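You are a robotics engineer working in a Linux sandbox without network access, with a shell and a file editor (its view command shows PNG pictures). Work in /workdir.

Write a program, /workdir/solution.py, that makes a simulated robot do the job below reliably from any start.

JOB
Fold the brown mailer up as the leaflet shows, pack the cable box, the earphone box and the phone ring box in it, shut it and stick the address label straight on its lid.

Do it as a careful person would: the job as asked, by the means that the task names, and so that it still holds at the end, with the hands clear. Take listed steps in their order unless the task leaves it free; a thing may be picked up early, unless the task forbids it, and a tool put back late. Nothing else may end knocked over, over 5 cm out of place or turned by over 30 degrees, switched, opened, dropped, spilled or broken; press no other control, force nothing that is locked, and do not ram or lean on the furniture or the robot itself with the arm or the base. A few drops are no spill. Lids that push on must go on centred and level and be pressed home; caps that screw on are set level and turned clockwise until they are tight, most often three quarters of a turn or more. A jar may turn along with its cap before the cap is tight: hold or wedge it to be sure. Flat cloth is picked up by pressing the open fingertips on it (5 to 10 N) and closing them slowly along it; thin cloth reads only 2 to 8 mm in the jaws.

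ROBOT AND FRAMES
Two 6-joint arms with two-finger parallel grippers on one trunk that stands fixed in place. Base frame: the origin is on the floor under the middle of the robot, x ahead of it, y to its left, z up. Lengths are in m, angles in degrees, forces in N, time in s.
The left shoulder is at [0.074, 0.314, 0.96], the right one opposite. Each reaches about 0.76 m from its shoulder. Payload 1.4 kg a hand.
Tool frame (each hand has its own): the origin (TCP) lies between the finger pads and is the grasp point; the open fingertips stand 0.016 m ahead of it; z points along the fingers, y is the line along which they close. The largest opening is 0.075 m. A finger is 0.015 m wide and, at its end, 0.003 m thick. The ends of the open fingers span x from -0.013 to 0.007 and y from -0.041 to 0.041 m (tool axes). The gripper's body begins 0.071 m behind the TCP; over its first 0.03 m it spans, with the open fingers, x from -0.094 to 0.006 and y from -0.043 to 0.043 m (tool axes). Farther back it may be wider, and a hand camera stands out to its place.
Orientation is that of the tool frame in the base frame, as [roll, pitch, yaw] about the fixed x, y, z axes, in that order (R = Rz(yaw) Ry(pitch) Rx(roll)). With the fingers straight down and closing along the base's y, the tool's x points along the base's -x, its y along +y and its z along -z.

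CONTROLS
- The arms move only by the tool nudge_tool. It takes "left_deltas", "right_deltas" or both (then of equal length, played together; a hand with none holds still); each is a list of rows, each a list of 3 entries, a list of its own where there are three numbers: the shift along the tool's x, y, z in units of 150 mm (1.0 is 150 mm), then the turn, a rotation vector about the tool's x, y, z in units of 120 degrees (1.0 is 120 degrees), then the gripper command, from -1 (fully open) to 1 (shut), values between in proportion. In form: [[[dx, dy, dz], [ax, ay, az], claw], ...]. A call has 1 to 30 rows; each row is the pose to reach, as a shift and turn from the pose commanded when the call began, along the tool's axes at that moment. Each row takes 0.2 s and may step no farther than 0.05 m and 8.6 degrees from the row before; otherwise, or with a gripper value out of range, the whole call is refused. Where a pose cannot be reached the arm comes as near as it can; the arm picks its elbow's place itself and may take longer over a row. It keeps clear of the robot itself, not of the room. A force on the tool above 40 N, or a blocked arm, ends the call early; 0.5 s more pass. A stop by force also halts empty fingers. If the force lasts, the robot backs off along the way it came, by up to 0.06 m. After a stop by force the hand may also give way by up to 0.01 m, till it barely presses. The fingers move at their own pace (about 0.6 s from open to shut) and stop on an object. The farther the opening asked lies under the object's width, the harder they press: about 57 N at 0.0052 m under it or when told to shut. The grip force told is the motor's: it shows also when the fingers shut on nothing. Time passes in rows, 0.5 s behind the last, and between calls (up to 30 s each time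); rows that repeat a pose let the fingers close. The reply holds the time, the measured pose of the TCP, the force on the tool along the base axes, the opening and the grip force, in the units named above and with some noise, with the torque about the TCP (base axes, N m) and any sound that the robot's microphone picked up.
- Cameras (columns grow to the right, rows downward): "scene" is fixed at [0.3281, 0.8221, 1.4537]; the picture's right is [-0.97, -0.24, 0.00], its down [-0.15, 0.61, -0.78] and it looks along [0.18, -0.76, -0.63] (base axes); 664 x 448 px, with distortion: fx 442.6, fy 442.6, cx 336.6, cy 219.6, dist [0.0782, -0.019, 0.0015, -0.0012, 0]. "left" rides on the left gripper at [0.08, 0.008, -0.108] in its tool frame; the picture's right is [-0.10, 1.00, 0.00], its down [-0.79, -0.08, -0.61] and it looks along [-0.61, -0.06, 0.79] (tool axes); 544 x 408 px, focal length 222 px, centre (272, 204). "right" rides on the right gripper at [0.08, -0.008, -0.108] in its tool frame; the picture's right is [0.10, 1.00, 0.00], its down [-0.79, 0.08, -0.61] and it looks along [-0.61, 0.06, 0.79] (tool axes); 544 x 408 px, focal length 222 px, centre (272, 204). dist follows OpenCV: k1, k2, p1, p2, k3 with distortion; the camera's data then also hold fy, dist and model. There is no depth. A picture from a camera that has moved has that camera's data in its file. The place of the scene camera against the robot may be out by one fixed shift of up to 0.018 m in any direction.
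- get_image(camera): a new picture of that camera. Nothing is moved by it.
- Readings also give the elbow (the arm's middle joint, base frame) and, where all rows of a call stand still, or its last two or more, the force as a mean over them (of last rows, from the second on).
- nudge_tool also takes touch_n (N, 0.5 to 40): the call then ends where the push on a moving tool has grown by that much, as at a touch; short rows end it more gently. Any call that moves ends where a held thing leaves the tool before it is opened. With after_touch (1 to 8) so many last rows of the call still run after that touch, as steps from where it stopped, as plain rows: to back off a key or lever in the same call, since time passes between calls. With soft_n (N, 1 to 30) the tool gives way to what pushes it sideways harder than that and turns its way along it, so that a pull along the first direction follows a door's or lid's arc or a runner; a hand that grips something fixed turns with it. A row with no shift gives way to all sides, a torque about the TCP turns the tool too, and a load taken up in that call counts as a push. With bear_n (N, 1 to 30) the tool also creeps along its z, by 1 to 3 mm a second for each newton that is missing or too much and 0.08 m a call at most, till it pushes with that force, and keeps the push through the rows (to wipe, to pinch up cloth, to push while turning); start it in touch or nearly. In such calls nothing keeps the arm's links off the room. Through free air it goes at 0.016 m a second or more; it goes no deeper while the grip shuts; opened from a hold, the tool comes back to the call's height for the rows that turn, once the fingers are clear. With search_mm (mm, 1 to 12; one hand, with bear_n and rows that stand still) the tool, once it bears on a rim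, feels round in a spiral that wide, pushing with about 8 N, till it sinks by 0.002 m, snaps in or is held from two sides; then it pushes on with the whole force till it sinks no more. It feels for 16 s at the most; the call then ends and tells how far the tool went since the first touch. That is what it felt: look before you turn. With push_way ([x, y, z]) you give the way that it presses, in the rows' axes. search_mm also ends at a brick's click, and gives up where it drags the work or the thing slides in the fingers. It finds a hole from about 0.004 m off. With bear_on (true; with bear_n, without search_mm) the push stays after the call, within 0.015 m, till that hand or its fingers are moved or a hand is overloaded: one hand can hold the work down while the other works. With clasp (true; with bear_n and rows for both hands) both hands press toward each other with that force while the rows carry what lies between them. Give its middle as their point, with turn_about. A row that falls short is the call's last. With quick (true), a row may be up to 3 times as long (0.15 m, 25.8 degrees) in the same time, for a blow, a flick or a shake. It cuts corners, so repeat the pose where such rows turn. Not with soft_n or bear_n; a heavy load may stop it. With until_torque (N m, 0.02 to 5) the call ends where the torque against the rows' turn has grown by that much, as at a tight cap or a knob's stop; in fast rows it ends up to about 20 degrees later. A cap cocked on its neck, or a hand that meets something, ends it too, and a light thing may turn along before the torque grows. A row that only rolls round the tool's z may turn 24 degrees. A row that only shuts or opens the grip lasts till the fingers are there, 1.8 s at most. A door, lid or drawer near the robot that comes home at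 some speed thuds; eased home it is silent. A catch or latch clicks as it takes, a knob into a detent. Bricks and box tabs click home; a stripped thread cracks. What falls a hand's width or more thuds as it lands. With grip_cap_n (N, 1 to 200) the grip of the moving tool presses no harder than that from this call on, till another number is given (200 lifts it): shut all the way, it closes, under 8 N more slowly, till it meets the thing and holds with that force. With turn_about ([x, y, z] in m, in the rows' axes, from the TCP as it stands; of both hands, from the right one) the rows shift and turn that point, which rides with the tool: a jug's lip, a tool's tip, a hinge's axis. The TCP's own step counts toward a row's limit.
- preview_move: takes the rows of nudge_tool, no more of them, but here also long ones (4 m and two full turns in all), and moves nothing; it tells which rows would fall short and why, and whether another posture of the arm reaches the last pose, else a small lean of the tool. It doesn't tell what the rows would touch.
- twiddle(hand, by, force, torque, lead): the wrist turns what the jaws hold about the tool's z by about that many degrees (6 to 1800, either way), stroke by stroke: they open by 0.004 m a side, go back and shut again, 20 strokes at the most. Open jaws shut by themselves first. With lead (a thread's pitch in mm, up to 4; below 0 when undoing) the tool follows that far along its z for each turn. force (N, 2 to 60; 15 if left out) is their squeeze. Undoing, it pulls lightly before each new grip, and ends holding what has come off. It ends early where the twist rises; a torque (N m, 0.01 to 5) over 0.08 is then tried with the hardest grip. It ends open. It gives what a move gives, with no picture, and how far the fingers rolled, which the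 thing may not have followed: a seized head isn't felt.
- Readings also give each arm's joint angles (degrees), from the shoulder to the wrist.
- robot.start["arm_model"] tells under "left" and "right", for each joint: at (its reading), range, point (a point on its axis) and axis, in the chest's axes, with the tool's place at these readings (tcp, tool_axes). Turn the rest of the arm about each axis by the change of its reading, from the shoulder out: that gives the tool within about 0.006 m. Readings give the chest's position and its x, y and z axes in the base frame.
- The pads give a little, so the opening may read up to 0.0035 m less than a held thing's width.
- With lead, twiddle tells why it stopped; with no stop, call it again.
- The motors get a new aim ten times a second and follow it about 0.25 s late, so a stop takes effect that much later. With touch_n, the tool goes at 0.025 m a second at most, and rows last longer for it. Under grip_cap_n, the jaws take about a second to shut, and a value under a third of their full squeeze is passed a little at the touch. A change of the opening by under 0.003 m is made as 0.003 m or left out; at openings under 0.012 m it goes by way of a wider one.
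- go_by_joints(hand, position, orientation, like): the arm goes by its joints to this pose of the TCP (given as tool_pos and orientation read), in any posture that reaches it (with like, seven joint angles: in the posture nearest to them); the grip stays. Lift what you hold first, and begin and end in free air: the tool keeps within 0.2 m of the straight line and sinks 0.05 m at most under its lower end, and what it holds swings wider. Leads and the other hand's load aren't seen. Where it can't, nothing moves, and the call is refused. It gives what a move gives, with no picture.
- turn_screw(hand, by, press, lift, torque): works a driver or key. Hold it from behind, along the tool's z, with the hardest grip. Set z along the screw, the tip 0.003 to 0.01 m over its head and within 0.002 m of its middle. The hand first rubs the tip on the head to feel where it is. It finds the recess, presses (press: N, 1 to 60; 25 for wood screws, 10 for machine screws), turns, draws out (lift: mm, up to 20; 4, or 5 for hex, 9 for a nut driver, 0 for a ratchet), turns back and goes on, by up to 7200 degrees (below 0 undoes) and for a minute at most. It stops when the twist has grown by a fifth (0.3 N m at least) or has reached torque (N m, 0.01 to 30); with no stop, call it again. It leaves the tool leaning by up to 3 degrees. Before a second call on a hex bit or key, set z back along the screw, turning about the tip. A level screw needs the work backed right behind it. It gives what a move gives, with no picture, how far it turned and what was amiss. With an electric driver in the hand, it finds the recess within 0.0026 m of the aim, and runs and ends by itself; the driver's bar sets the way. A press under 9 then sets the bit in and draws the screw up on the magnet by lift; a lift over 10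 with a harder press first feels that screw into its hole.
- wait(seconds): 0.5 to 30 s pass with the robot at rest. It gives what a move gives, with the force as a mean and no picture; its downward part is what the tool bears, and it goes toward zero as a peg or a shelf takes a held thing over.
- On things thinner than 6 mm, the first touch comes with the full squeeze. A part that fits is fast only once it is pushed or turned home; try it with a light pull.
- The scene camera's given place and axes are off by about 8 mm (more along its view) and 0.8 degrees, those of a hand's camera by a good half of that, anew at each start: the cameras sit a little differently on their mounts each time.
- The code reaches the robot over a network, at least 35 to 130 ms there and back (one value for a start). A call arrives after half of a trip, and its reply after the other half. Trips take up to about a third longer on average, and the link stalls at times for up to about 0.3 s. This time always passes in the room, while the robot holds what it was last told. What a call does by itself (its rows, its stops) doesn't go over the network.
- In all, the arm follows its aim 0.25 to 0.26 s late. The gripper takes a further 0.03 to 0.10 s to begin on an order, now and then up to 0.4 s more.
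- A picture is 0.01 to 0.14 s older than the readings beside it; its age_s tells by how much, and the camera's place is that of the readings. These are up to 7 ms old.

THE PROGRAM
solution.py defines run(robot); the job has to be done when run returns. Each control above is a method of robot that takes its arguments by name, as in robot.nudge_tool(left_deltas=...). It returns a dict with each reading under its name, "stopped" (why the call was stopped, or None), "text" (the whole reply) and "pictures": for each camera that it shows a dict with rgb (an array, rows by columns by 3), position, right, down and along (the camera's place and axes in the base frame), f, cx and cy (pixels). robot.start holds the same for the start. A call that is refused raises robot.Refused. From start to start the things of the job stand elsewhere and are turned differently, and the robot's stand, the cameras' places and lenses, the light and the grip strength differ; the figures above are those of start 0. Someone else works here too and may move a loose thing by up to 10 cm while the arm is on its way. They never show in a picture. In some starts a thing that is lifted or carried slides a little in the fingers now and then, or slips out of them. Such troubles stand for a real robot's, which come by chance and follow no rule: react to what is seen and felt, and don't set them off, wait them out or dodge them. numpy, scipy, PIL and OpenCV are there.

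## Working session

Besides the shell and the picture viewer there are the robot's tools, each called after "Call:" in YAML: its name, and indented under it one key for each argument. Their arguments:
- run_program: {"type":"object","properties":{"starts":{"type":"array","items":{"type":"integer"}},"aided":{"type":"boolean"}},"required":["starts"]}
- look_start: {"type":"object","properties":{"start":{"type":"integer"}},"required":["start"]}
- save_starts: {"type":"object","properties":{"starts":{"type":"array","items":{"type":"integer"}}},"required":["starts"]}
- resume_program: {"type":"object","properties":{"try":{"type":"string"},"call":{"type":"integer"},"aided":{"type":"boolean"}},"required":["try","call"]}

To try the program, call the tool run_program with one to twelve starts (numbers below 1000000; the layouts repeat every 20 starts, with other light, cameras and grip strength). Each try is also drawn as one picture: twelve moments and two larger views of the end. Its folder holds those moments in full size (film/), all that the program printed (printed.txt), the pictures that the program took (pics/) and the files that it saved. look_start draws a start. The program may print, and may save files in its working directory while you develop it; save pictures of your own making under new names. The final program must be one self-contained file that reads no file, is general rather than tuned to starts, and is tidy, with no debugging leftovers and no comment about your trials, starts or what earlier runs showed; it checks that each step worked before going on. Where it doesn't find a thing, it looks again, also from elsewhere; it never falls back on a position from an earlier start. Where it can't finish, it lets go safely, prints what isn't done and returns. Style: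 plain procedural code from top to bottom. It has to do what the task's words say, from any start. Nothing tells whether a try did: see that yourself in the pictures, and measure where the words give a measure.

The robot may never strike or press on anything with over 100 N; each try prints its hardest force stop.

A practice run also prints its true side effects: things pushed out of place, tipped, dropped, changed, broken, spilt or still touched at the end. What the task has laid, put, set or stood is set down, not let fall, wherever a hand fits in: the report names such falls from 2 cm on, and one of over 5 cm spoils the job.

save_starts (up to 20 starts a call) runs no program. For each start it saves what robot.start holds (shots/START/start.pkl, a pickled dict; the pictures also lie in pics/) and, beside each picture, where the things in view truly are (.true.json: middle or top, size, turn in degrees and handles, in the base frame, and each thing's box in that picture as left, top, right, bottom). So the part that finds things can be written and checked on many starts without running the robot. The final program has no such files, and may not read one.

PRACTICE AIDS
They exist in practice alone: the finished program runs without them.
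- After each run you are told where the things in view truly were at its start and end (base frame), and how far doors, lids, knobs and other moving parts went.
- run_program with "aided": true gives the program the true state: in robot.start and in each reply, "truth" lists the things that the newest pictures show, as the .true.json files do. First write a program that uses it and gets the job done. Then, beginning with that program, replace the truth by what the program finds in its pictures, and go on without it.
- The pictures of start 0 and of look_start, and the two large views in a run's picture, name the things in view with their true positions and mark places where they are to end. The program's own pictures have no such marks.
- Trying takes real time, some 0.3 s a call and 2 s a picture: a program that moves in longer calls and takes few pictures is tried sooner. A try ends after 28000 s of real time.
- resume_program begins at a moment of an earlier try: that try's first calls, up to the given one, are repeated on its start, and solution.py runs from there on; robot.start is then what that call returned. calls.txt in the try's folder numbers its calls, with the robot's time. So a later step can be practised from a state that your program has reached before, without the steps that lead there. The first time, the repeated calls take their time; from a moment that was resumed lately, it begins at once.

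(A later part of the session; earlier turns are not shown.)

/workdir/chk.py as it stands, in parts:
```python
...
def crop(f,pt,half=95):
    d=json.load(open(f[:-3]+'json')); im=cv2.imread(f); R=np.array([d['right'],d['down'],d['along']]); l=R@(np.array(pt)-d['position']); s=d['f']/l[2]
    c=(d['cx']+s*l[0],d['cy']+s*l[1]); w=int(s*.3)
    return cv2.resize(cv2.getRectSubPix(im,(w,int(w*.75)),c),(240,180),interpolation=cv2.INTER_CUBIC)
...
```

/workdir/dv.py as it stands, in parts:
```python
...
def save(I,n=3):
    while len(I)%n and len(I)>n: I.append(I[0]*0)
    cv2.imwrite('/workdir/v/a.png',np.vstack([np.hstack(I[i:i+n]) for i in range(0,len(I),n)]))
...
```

```bash
cd /workdir; python3 - <<'E'
from PIL import Image, ImageDraw
import glob
fs=sorted(glob.glob('runs/123_start501/pics/*_scene.png'),key=lambda f:int(f.split('/')[-1].split('_')[0]))[-16:]
W=Image.new('RGB',(400*4,300*4))
for i,f in enumerate(fs):
    im=Image.open(f).crop((170,130,570,430)); ImageDraw.Draw(im).text((3,3),f.split('/')[-1]); W.paste(im,(400*(i%4),300*(i//4)))
W.save('v/a.png')
E
tail -150 runs/123_start501/calls.txt | tr '\n' ';' | cut -c1-4000
```

```text
558 565.1 s preview_move;559 566.3 s nudge_tool;560 566.4 s preview_move;561 567.8 s nudge_tool;562 568.0 s get_image;563 568.1 s get_image;564 568.2 s get_image;565 569.4 s preview_move;566 571.0 s nudge_tool;567 571.1 s preview_move;568 573.5 s nudge_tool;569 575.2 s wait;570 575.3 s preview_move;571 577.3 s nudge_tool;572 578.9 s wait;573 579.1 s preview_move;574 580.5 s nudge_tool;575 580.6 s get_image;576 580.8 s get_image;577 580.9 s get_image;578 582.6 s preview_move;579 585.2 s nudge_tool;580 585.3 s preview_move;581 586.2 s nudge_tool;582 586.3 s preview_move;583 589.7 s nudge_tool;584 589.9 s get_image;585 590.0 s get_image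;586 590.1 s get_image;587 590.5 s preview_move;588 592.3 s nudge_tool;589 592.4 s preview_move;590 595.1 s nudge_tool;591 595.3 s get_image;592 595.4 s get_image;593 595.5 s get_image;594 595.9 s preview_move;595 596.7 s nudge_tool;596 596.8 s get_image;597 597.0 s get_image;598 597.4 s preview_move;599 599.5 s nudge_tool;600 599.6 s preview_move;601 600.8 s nudge_tool;602 601.0 s get_image;603 601.1 s get_image;604 601.8 s preview_move;605 602.6 s nudge_tool;606 602.7 s preview_move;607 603.6 s nudge_tool;608 603.7 s preview_move;609 604.9 s nudge_tool;610 605.0 s preview_move;611 607.6 s nudge_tool;612 607.8 s preview_move;613 609.9 s nudge_tool;614 610.0 s preview_move;615 610.8 s nudge_tool;616 611.0 s preview_move;617 611.8 s nudge_tool;618 611.9 s preview_move;619 615.1 s nudge_tool;620 615.3 s preview_move;621 618.7 s nudge_tool;622 618.9 s preview_move;623 620.7 s nudge_tool;624 620.8 s get_image;625 620.9 s get_image;626 621.1 s get_image;627 622.5 s get_image;628 622.7 s get_image;629 622.9 s preview_move;630 623.7 s nudge_tool;631 623.8 s get_image;632 624.0 s get_image;633 624.5 s preview_move;634 626.5 s nudge_tool;635 626.6 s preview_move;636 627.8 s nudge_tool;637 628.0 s get_image;638 628.1 s get_image;639 628.8 s preview_move;640 629.6 s nudge_tool;641 629.8 s preview_move;642 630.6 s nudge_tool;643 630.7 s preview_move;644 631.9 s nudge_tool;645 632.0 s preview_move;646 634.7 s nudge_tool;647 634.8 s preview_move;648 636.8 s nudge_tool;649 636.9 s preview_move;650 640.2 s nudge_tool;651 640.3 s preview_move;652 641.1 s nudge_tool;653 641.3 s preview_move;654 642.1 s nudge_tool;655 642.3 s preview_move;656 645.7 s nudge_tool;657 645.8 s preview_move;658 647.7 s nudge_tool;659 647.9 s get_image;660 648.0 s get_image;661 648.1 s get_image;662 649.6 s get_image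;663 649.8 s get_image;664 649.9 s preview_move;665 650.9 s nudge_tool;666 651.0 s get_image;667 651.1 s get_image;668 651.6 s preview_move;669 653.8 s nudge_tool;670 653.9 s preview_move;671 655.2 s nudge_tool;672 655.3 s get_image;673 655.4 s get_image;674 656.1 s preview_move;675 657.1 s nudge_tool;676 657.4 s preview_move;677 658.6 s nudge_tool;678 658.7 s preview_move;679 660.0 s nudge_tool;680 660.1 s get_image;681 660.2 s get_image;682 660.9 s preview_move;683 661.9 s nudge_tool;684 662.0 s preview_move;685 662.8 s nudge_tool;686 662.9 s preview_move;687 664.2 s nudge_tool;688 664.3 s preview_move;689 666.9 s nudge_tool;690 667.0 s preview_move;691 668.9 s nudge_tool;692 669.0 s preview_move;693 672.8 s nudge_tool;694 672.9 s preview_move;695 673.8 s nudge_tool;696 673.9 s preview_move;697 674.7 s nudge_tool;698 674.9 s preview_move;699 678.3 s nudge_tool;700 678.4 s preview_move;701 680.3 s nudge_tool;702 680.4 s preview_move;703 686.0 s nudge_tool;704 686.1 s preview_move;705 689.0 s nudge_tool;706 689.1 s preview_move;707 691.1 s nudge_tool;
```

View /workdir/v/a.png

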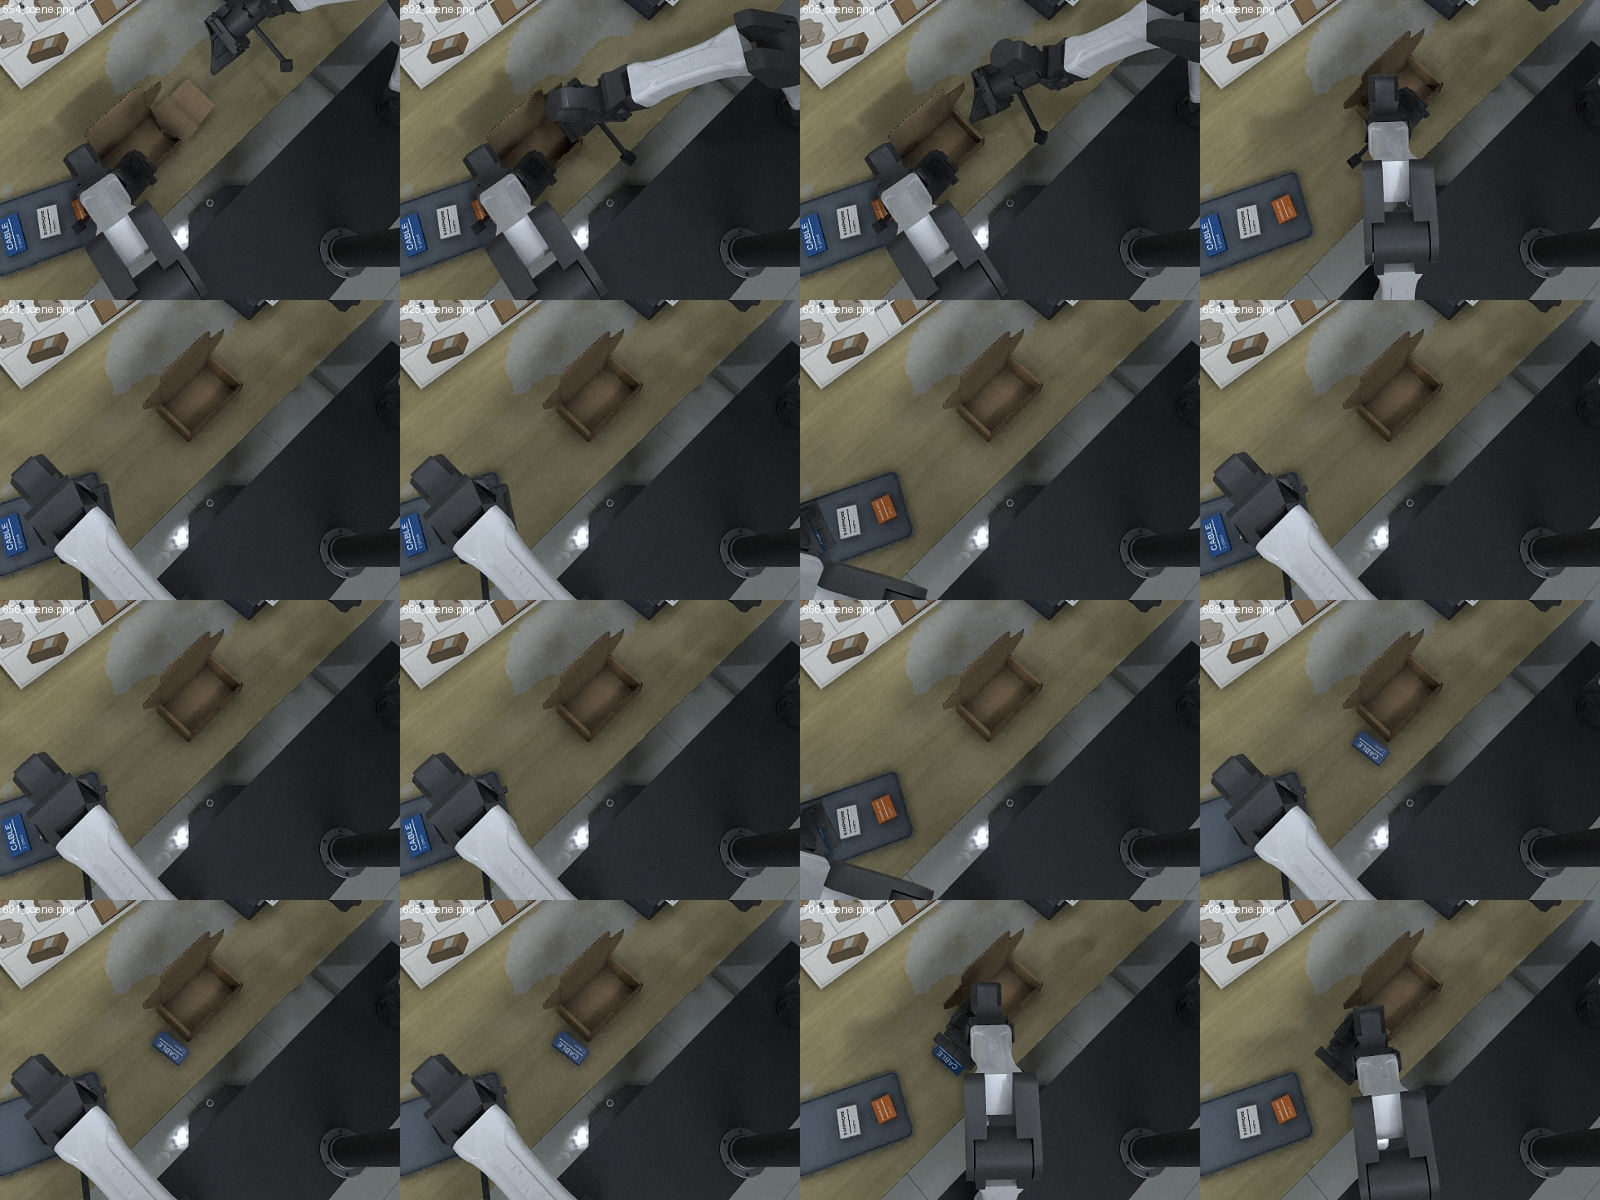

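```bash
cd /workdir; cat src/c_move.py; cat harness.py
```

```text
"## Moving"
def call(name,**arguments):
    try: reply=getattr(S.robot,name)(**arguments)
    except S.robot.Refused as error: raise Trouble('%s was refused: %s'%(name,error))
    if 'left_tool_pos' in reply: S.reading=reply
    S.clicked=S.clicked or 'click' in str(reply.get('heard'))
    dbg(note(name,reply))
    return reply
def require(condition,complaint):
    if not condition: raise Trouble(complaint)
def rest(seconds):
    stopped=call('wait',seconds=seconds)['stopped']
    if stopped:
        for h in HANDS: stand_still(h)
        raise Trouble('a hand gave way: %s'%stopped)
def work_at(x,y,yaw): S.place=np.array([x,y,yaw],float)
def work_frame(): return np.r_[S.place[:2],TABLE_TOP],rot(Z,S.place[2])
def hand(heading=0,pitch=0,lean=0):
    """Orientation of a hand that points down and closes along X, then pitched to point back, leant and turned."""
    return rot(Z,90+heading)@rot(X,lean)@rot(Y,-pitch)@DOWN
def fingertip(side,width): return TIP+side*width/2*Y
def levers(h,p,R,tip):
    """Joint angles at a pose in the work frame, and how the point tip shifts and turns with each joint."""
    origin,frame=work_frame(); point=origin+frame@p; q=joints(h,point-frame@R@tip,frame@R)
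    if q is None: raise Trouble('the %s hand cannot reach its place'%h)
    places,axes=arm(h,q)[2:4]
    return q,np.cross(axes,point-places)@frame,axes@frame
def aim(h,p,R,width=None,tip=TIP,force=(0,0,0),moment=(0,0,0)):
    """The command that brings the hand's point tip to p and makes its soft joints push with a force and a moment (N mm)."""
    q,shifts,turns=levers(h,np.array(p,float),R,tip); give=np.degrees((shifts@force+turns@moment)/JOINT_STIFFNESS)
    return SimpleNamespace(command=arm(h,q-S.errors[h]+give)[:2],pose=arm(h,q)[:2],width=width)
def offset(goal,by):
    """An aim shifted along the base's axes."""
    return SimpleNamespace(command=(goal.command[0]+by,goal.command[1]),pose=(goal.pose[0]+by,goal.pose[1]),width=goal.width)
def compliance(h,p,R,tip):
    shifts=levers(h,p,R,tip)[1]
    return shifts.T/JOINT_STIFFNESS@shifts
def true_pose(h): return arm(h,joints(h,*read_pose(h,S.reading))+S.errors[h])[:2]
def where(h,tip=TIP):
    """Place of a point of the hand, and the hand's orientation, in the work frame."""
    (p,R),(origin,frame)=true_pose(h),work_frame()
    return (p+R@tip-origin)@frame,frame.T@R
def opening(h): return 1000*S.reading[h+'_gripper_width']
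def stand_still(h):
    """Take the hand's measured pose as its command, as the robot does after a stop."""
    pose=read_pose(h,S.reading); S.aims[h]=SimpleNamespace(command=pose,pose=pose,width=S.aims[h].width if h in S.aims else opening(h))
def between(a,b,t):
    turn=Rotation.from_matrix(a[1].T@b[1]).as_rotvec()
    return a[0]+t*(b[0]-a[0]),a[1]@Rotation.from_rotvec(t*turn).as_matrix()
def angle_between(A,B): return np.degrees(np.arccos(np.clip((np.trace(A.T@B)-1)/2,-1,1)))
def rows_along(last,aims,step):
    """Aims in steps short enough for one row each."""
    rows=[]
    for goal in aims:
        (p0,R0),(p1,R1)=last.command,goal.command; n=int(max(np.linalg.norm(p1-p0)/step,angle_between(R0,R1)/7.5))+1
        width=last.width if goal.width is None else goal.width
        rows+=[SimpleNamespace(command=between(last.command,goal.command,k/n),pose=between(last.pose,goal.pose,k/n),width=width) for k in range(1,n+1)]
        last=rows[-1]
    return rows
def room(h,goal,width,others=(),folds=()):
    """Margins (mm) of an aim: to the joint limits, the trunk, the table, the things on it, other blocks and the mailer."""
    margins=[3*min(slack(h,*goal.command),slack(h,*goal.pose))]
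    if margins[0]<0: return margins
    commanded,true=arm_blocks(h,*goal.command,width),arm_blocks(h,*goal.pose,width); body=some(true,slice(2,None)); origin,frame=work_frame()
    margins+=[gap(some(commanded,slice(9)),TRUNK)-9,2*gap(body,TABLE),gap(true,joined(*S.obstacles.values()))]
    return margins+[gap(commanded,other) for other in others]+[2*point_gap(sheet(S.fold|fold)@frame.T+origin,body) for fold in folds]
def best(options,margins):
    """The option whose least margin is the largest."""
    def score(option):
        try: found=margins(option)
        except Trouble: return -999
        return min(found)+.02*np.minimum(found,40).sum()
    return max(options,key=score)
def delta(start,row):
    (p0,R0),(p,R)=start.command,row.command
    return [((p-p0)@R0/150).tolist(),(Rotation.from_matrix(R0.T@R).as_rotvec(degrees=True)/120).tolist(),float(np.clip(1-row.width/37.5,-1,1))]
def checked_deltas(rows,n):
    """The first n rows as the robot takes them; where an arm would touch the trunk, they are edged away from it."""
    for _ in range(4):
        deltas={h+'_deltas':[delta(S.aims[h],row) for row in rows[h][:n]] for h in rows}
        preview=call('preview_move',**deltas)['text']; short=re.search(r'(left|right) hand would fall short: row (\d+)',preview)
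        if 'fall short' not in preview: return deltas
        require(short and 'body' in preview,preview); h,first=short[1],int(short[2])-1
        dbg(print('   edged',preview[:110]))
        rows[h][first:]=[SimpleNamespace(command=(row.command[0]+5*X+3*Z,row.command[1]),pose=row.pose,width=row.width) for row in rows[h][first:]]
    raise Trouble(preview)
def move(paths,step=30,**options):
    """Take one or both hands through their aims."""
    rows={h:rows_along(S.aims[h],aims,step) for h,aims in paths.items()}; restarts=0
    dbg(audit(rows,step))
    while any(rows.values()):
        n=min(30,max(map(len,rows.values())))
        for h in rows:
            rows[h]+=[(rows[h] or[S.aims[h]])[-1]]*(n-len(rows[h]))
            n=next((k for k in range(1,n) if angle_between(S.aims[h].command[1],rows[h][k].command[1])>115),n)
        reply=call('nudge_tool',**checked_deltas(rows,n),**options); stopped=reply['stopped']
        for h in rows: S.aims[h]=rows[h][n-1]
        if stopped or 'out of reach' in reply['text']:
            idle={h:[S.aims[h]] for h in HANDS if h not in rows}
            for h in HANDS: stand_still(h)
            restarts+=1; require('left the tool' in str(stopped) and restarts<6,'a move was stopped: %s'%stopped); move(idle)
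            done=re.search(r'row (\d+)',stopped); n=min(n,int(done.group(1))) if done else n
            rows={h:rows_along(S.aims[h],rows[h][n-1:],step+1) for h in rows}
        else: rows={h:rows[h][n:] for h in rows}
def go(h,*aims,**options): move({h:aims},**options)
def settle(h,p,R,width=None,tip=TIP):
    """Bring the hand to a place in spite of its joints' friction; returns what had to be added to the aim."""
    trim=np.zeros(3)
    for last in(False,False,True):
        go(h,aim(h,p+trim,R,width,tip),step=12); miss=p-where(h,tip)[0]
        if last or np.linalg.norm(miss)<2: return trim
        trim=trim+.8*miss
def in_base(h,p,R,width=None):
    origin,frame=work_frame()
    return aim(h,(p-origin)@frame,frame.T@R,width)
def park(*hands,width=None): move({h:[in_base(h,(270,-330*SIDE[h],984),rot(Z,30*SIDE[h])@DOWN,width)] for h in hands},step=45)
# development hooks: truth comparison, saving of state and pictures
import glob,pickle,os,sys,time,traceback
np.set_printoptions(precision=1,suppress=True,linewidth=200)
D=SimpleNamespace(n=0,truth={},shots=[],step=0,key=None,tag='')
TRUE={'front wall':'front','back wall':'back','lid':'lid','tuck flap':'flap'}
for _h in HANDS:
    for _a,_b in(('front ear','front ear'),('back ear','back ear'),('outer wall','outer'),('wall top','top'),('inner wall','inner'),('lid wing','wing')): TRUE[_h+' '+_a]=_h+' '+_b
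_print=print
def print(*a,**k):
    if 'mk.sh' in globals().get('BUILT',''):
        with open('log.txt','a') as f: _print(*a,file=f)
        if str(a[0]).startswith(('TROUBLE','real','Not done')): _print(*a)
    else: _print(*a,**k)
def short(n): return n if ' ' not in n else ''.join(w[0] for w in n.split())
def dbg(*a): pass
def audit(*a): pass
def note(name,r):
    D.n+=1
    if name in('nudge_tool','wait'):
        f=sys._getframe(2)
        while f.f_code.co_name in('go','move','rest','settle','_rest'): f=f.f_back
        T=getattr(D,'trace',None)
        if T is None: T=D.trace=open('trace.txt','w',1)
        try: _print(D.n,'%s:%d'%(f.f_code.co_name,f.f_lineno),*['%s %s F%s w%.1f'%(h[0],where(h)[0].round().astype(int),(np.array(r[h+'_ft_force'])@work_frame()[1]).round().astype(int),opening(h)) for h in HANDS],file=T)
        except Exception: pass
    if r.get('heard'): print('   heard',r['heard'])
    if r.get('stopped'): print('   stop',r['stopped'][:70])
    new={TRUE.get(t['name'][13:],t['name']):dict(t,t=D.n) for t in r.get('truth',[])}; D.truth.update(new)
    if 'brown mailer' in new and new['brown mailer']['tilt']<2:
        b=new['brown mailer']
        for n,kids,e in(('back',('lid','left back ear','right back ear'),Y),('front',('left front ear','right front ear'),-Y),('left outer',('left top',),-X),('right outer',('right top',),X)):
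            k=next((k for k in kids if k in new),None)
            if n not in new and k:
                p=(np.array(new[k]['pivot'])-b['centre'])@rot(Z,b['yaw'])*1000; D.truth[n]=dict(t=D.n,now=(np.degrees(np.arctan2(p[2],p@e-(51.5 if e[1] else 88.3)))+90)%360-90)
def state(): return pickle.loads(pickle.dumps({k:v for k,v in vars(S).items() if k not in('robot','clues','reading')}))
def keep(views):
    f=sys._getframe(2); chain=[]
    while f and f.f_code.co_name not in('run','attempt') and len(chain)<3: chain.append(f.f_code.co_name); f=f.f_back
    D.tag='<'.join(chain)
    D.shots.append(dict(tag=D.tag,n=D.n,pics={v.camera:v.picture for v in views},read={k:v for k,v in S.reading.items() if k not in('pictures','truth','text')},truth=dict(D.truth),S=state(),args={k:v for k,v in sys._getframe(2).f_locals.items() if k in('expected','others')}))
def true_place(T):
    b=T['brown mailer']; pose=np.r_[np.array(b['centre'][:2])*1000,b['yaw']]
    if b['tilt']>30: pose[:2]+=(rot(Z,b['yaw'])@Y)[:2]*51.5*(np.cos(np.radians(b['tilt']))-1)
    return pose,b['tilt']
def verdict(result,T,n):
    out=['%d/%d'%(result.found,result.missed)]; fold=dict(zip(FOLDS,result.x[3:]))
    if 'brown mailer' not in T: return out+[result.x[:3].round(),*['%s=%.0f'%(short(k),v) for k,v in fold.items() if abs(v)>8]]
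    pose,tilt=true_place(T); out+=[pose.round().astype(int),'e',(result.x[:3]-pose).round().astype(int)]
    if tilt>1: out.append('tilt=%.0f(%+.0f)'%(tilt,fold['rock']-tilt))
    for k in HINGES:
        if k in T and T[k]['t']>n-4:
            d=fold[k]-T[k]['now']; old=D.__dict__.setdefault('shown',{})
            o=old.get(k,(0,0))
            if abs(d-o[1])>(12 if k[-3:] in('top','ner') else 5) or abs(T[k]['now']-o[0])>5: out.append('%s=%.0f(%+.0f)'%(short(k),T[k]['now'],d)); old[k]=T[k]['now'],d
    return out
def judge(result,views):
    v=verdict(result,D.truth,D.n); key=np.r_[v[1],v[3]] if len(v)>3 and isinstance(v[2],str) and v[2]=='e' else None; last=getattr(D,'last',None)
    if key is None or last is None or len(v)>4 or abs(key-last).max()>4 or not result.good or result.missed>.15*result.found: print(' ',len(D.shots)-1,D.tag[5:].split('<')[0],*v,'' if result.good else 'BAD'); D.last=key
def judge_thing(name,result):
    t=D.truth.get({'label':'address label','mailer':'brown mailer'}.get(name,name)); x=result.x[:3]
    e=x-[t['centre'][0]*1000,t['centre'][1]*1000,t['yaw']] if t else 0*x; e[2]=(e[2]+90)%180-90
    print(' ',len(D.shots)-1,name,'%d/%d'%(result.found,result.missed),result.x[:4].round().astype(int),*(['e',e.round().astype(int),'tilt',t['tilt']] if t else []),'' if result.good else 'BAD')
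def judge_held(name,result): print(' ',len(D.shots)-1,'held',name,'%d/%d'%(result.found,result.missed),result.x)
def peek(tag=''):
    views=pictures('scene'); T=D.truth
    if 'brown mailer' in T:
        pose,tilt=true_place(T); print('   peek',len(D.shots)-1,tag,pose.round().astype(int),'z%.0f tilt %.0f'%(T['brown mailer']['centre'][2]*1000,tilt),*['%s=%.0f'%(short(k),T[k]['now']) for k in HINGES if k in T and T[k]['t']==D.n and abs(T[k]['now']-S.fold[k])>11])
_rest=rest
def rest(t):
    _rest(t)
    if t>=4 and 'brown mailer' in D.truth: peek(sys._getframe(1).f_code.co_name)
def snag(e): print('   snag',['%s:%d'%(f.name,f.lineno) for f in traceback.extract_tb(e.__traceback__)][1:5]); peek('snag')
def checkpoint(k,name):
    call('wait',seconds=.5); D.step=k; print('== %d %s call %d t %.0f'%(k,name,D.n,S.reading['clock']))
    pickle.dump((state(),D.n,k,D.truth),open('/workdir/st/n_%.2f_%.0f_%.0f.pkl'%(S.reading['clock'],*1000*np.array(S.reading['chest position'][:2])),'wb'))
def restore(robot):
    begin(robot); note('start',robot.start); D.n=0
    if robot.start['clock']<.4: return 0
    def off(f): 
        a=pickle.load(open(f,'rb'))[0]['aims']
        return sum(np.linalg.norm(a[h].pose[0]-read_pose(h,robot.start)[0]) for h in HANDS)
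    fs=[f for f in glob.glob('/workdir/st/n_*.pkl') if abs(float(f.split('_')[1])-robot.start['clock'])<.26]
    f=min(fs,key=lambda f:abs(float(f.split('_')[1])-robot.start['clock'])*100+off(f)); st,D.n,k,D.truth=pickle.load(open(f,'rb')); vars(S).update(st); S.stirred=dict(S.stirred) if isinstance(S.stirred,dict) else {}; print('resumed',f)
    return k
def dev_run(robot,last=99,retry=False):
    first=restore(robot); t0=time.time(); last=last if last>=0 else first-last-1
    try:
        for k,(step,*a) in enumerate(STEPS):
            if first<=k<=last: checkpoint(k,' '.join([step.__name__,*a])); attempt(step,*a) if retry else step(*a)
        checkpoint(min(last+1,len(STEPS)),'end')
    except Trouble as e: print('TROUBLE',D.step,e,[f.name for f in traceback.extract_tb(e.__traceback__)][1:5]); pictures(*CAMERAS); give_up()
    finally: pickle.dump(D.shots,open('shots.pkl','wb')); print('real %.0f s, began %s'%(time.time()-t0,time.strftime('%H:%M:%S',time.gmtime(t0))))
```

```bash
cd /workdir; cat k23.py k21.py dv.py ed.py; grep -n "S.loose\|S.tray\|is_packed\|packed_place\|edge_points\|stands(\|ITEMS" src/[a-fh-i]*.py | cut -c1-220; grep -n "^def work_frame\|^def work_at\|^def sheet\|^def point_gap\|^def hand\b\|^def hand(" -A5 src/*.py | cut -c1-240
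```

```text
from dv import *
sh=shots(126,301)
for i in (19,20,23,25,5,6,12,13,7,8):
    s=sh[i]; views=load(s); name='cable box'; S.loose[name]=np.r_[S.place,3] if i not in(7,8) else S.loose[name]
    t=time.time(); r=find_box(views,name,i!=7); D.shots=[0]*(i+1); print(s['tag'],end=' '); judge_thing(name,r)
# nominal pick margins on the recorded looks
from dv import *
from multiprocessing import Pool
def job(d):
    sh=pickle.load(open(d+'/shots.pkl','rb')); out=[]; done=[]; t0=time.time()
    for i,s in enumerate(sh):
        if not s['tag'].startswith('locate<pick'): continue
        views=load(s); name=[n for n in ITEMS if n in S.tried][-1]
        if name in done: continue
        done.append(name); S.place=sh[[k for k in range(i) if sh[k]['tag'].startswith('look')][-1]+0]['S']['place'] if 0 else S.place
        if name=='cable box':
            c,a,hf=S.obstacles['tray']; tray=np.r_[c[0,:2],np.degrees(np.arctan2(a[0,1,0],a[0,0,0])),0]; loose=dict.fromkeys(ITEMS,tray)
        S.tray=tray; S.loose={n:loose[n] for n in list(ITEMS)[list(ITEMS).index(name):]}
        r=find_boxes(views,name); way,m=free_way(name,S.loose[name],packing_ways(name)); room1=box_grip(name,S.loose[name],way).room
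        loose=S.loose; tray=S.tray; last=S.loose[name]
        views=load(sh[i+1]); place=s['S']['place']; S.place=place; S.tray=tray; S.loose=loose
        r2=find_boxes(views,name,True); room2=box_grip(name,S.loose[name],way).room
        err=max(np.abs(S.loose[n][:2]-np.array(sh[i+1]['truth'][n]['centre'][:2])*1000-(S.loose[name][:2]-np.array(sh[i+1]['truth'][name]['centre'][:2])*1000)).max() for n in S.loose)
        out.append('%s%s p%d m%.0f r%.0f/%.0f e%.0f'%(name[0],'' if r.good and r2.good else 'BAD',way[1],m,room1,room2,err))
    return d[5:]+' '+' | '.join(out)+' %.0fs'%(time.time()-t0)
ds=[d for d in sorted(glob.glob('runs/101_*')+glob.glob('runs/103_*')+glob.glob('runs/112_*')) if os.path.exists(d+'/shots.pkl')]
with Pool(4) as p:
    for o in p.imap(job,ds): print(o)
import sys,glob,pickle,json,time,os
for _f in sorted(glob.glob('/workdir/src/[a-z]_*.py'))+['/workdir/harness.py']: exec(compile(open(_f).read(),_f,'exec'))
def shots(run,start): return pickle.load(open('/workdir/runs/%03d_start%d/shots.pkl'%(run,start),'rb'))
def load(s):
    S.tries=1
    vars(S).update(pickle.loads(pickle.dumps(s['S']))); S.reading=s['read']; D.truth=s['truth']; D.n=s['n']; D.tag=s['tag']
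    return [make_view(c,p,s['read']) for c,p in s['pics'].items()]
def bgr(p): return (255*(p['rgb'][...,::-1]/255.)**.7).astype(np.uint8).copy()
def overlay(views,scale=1,masks=None):
    clues,found,d=S.clues; i=0; out=[]
    for v,c in zip(views,clues):
        im=cv2.resize(bgr(v.picture) if masks is None else cv2.cvtColor(((masks(v)+1)*100).astype(np.uint8),8),None,fx=2,fy=2)
        for k in range(len(c.seen)):
            p=(c.centre[k]+d[i]*c.normal[k]+.5)*2-.5; e=c.normal[k][::-1]*[1,-1]*4
            cv2.line(im,tuple(((p-e)*16).astype(int)),tuple(((p+e)*16).astype(int)),((0,255,0) if c.outline[k] else (255,255,0)) if found[i] else ((0,0,255) if c.outline[k] else (255,0,255)),1,cv2.LINE_AA,4); i+=1
        if v.camera=='scene' and len(c.seen): im=cv2.resize(cv2.getRectSubPix(im,(544,408),tuple(2*c.centre.mean(0))),None,fx=2,fy=2)
        out.append(cv2.resize(im,(int(544*scale),int(408*scale)),interpolation=cv2.INTER_AREA))
    return out
def save(I,n=3):
    while len(I)%n and len(I)>n: I.append(I[0]*0)
    cv2.imwrite('/workdir/v/a.png',np.vstack([np.hstack(I[i:i+n]) for i in range(0,len(I),n)]))
def replay(s):
    """repeat a saved look"""
    global pictures
    views=load(s); old=pictures; pictures=lambda *c:views
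    try: look(s['args'].get('expected',{}),*s['args'].get('others',()))
    except Trouble as e: print(e)
    pictures=old
    return views
def ed(p,*pairs):
    p='/workdir/'+(p if p.endswith('.py') else __import__('glob').glob('/workdir/src/%s_*.py'%p)[0][9:]); s=open(p).read()
    for a,b in zip(pairs[::2],pairs[1::2]):
        assert s.count(a)==1,(s.count(a),a); s=s.replace(a,b)
    open(p,'w').write(s)
src/f_walls.py:20:    S.tray=locate('tray','left',find_tray).x; note_obstacle('tray',standing(S.tray),-127,127,-77,77,0,21)
src/i_run.py:2:STEPS=[(calibrate,),(survey,),(square_up,),(lift_flap,),(push_flap,),(fold_back,),(fold_front,),(press_walls,),*[(step,h) for h in HANDS for step in(fold_ears,crease_side,roll_side)],(ready_box,),*[(pack,n
src/a_arm.py:134:def sheet(fold):
src/a_arm.py-135-    """Points spread over the whole mailer."""
src/a_arm.py-136-    return np.vstack([PANEL_POINTS[name]@R.T+t for name,(R,t) in panel_frames(fold).items()])
src/a_arm.py:137:def point_gap(points,shape):
src/a_arm.py-138-    """Least distance, along their axes, from blocks to points."""
src/a_arm.py-139-    return (abs((points-shape[0][:,None])@shape[1])-shape[2][:,None]).max(2).min()
--
src/c_move.py:16:def work_at(x,y,yaw): S.place=np.array([x,y,yaw],float)
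src/c_move.py:17:def work_frame(): return np.r_[S.place[:2],TABLE_TOP],rot(Z,S.place[2])
src/c_move.py:18:def hand(heading=0,pitch=0,lean=0):
src/c_move.py-19-    """Orientation of a hand that points down and closes along X, then pitched to point back, leant and turned."""
src/c_move.py-20-    return rot(Z,90+heading)@rot(X,lean)@rot(Y,-pitch)@DOWN
src/c_move.py-21-def fingertip(side,width): return TIP+side*width/2*Y
src/c_move.py-22-def levers(h,p,R,tip):
src/c_move.py-23-    """Joint angles at a pose in the work frame, and how the point tip shifts and turns with each joint."""
```

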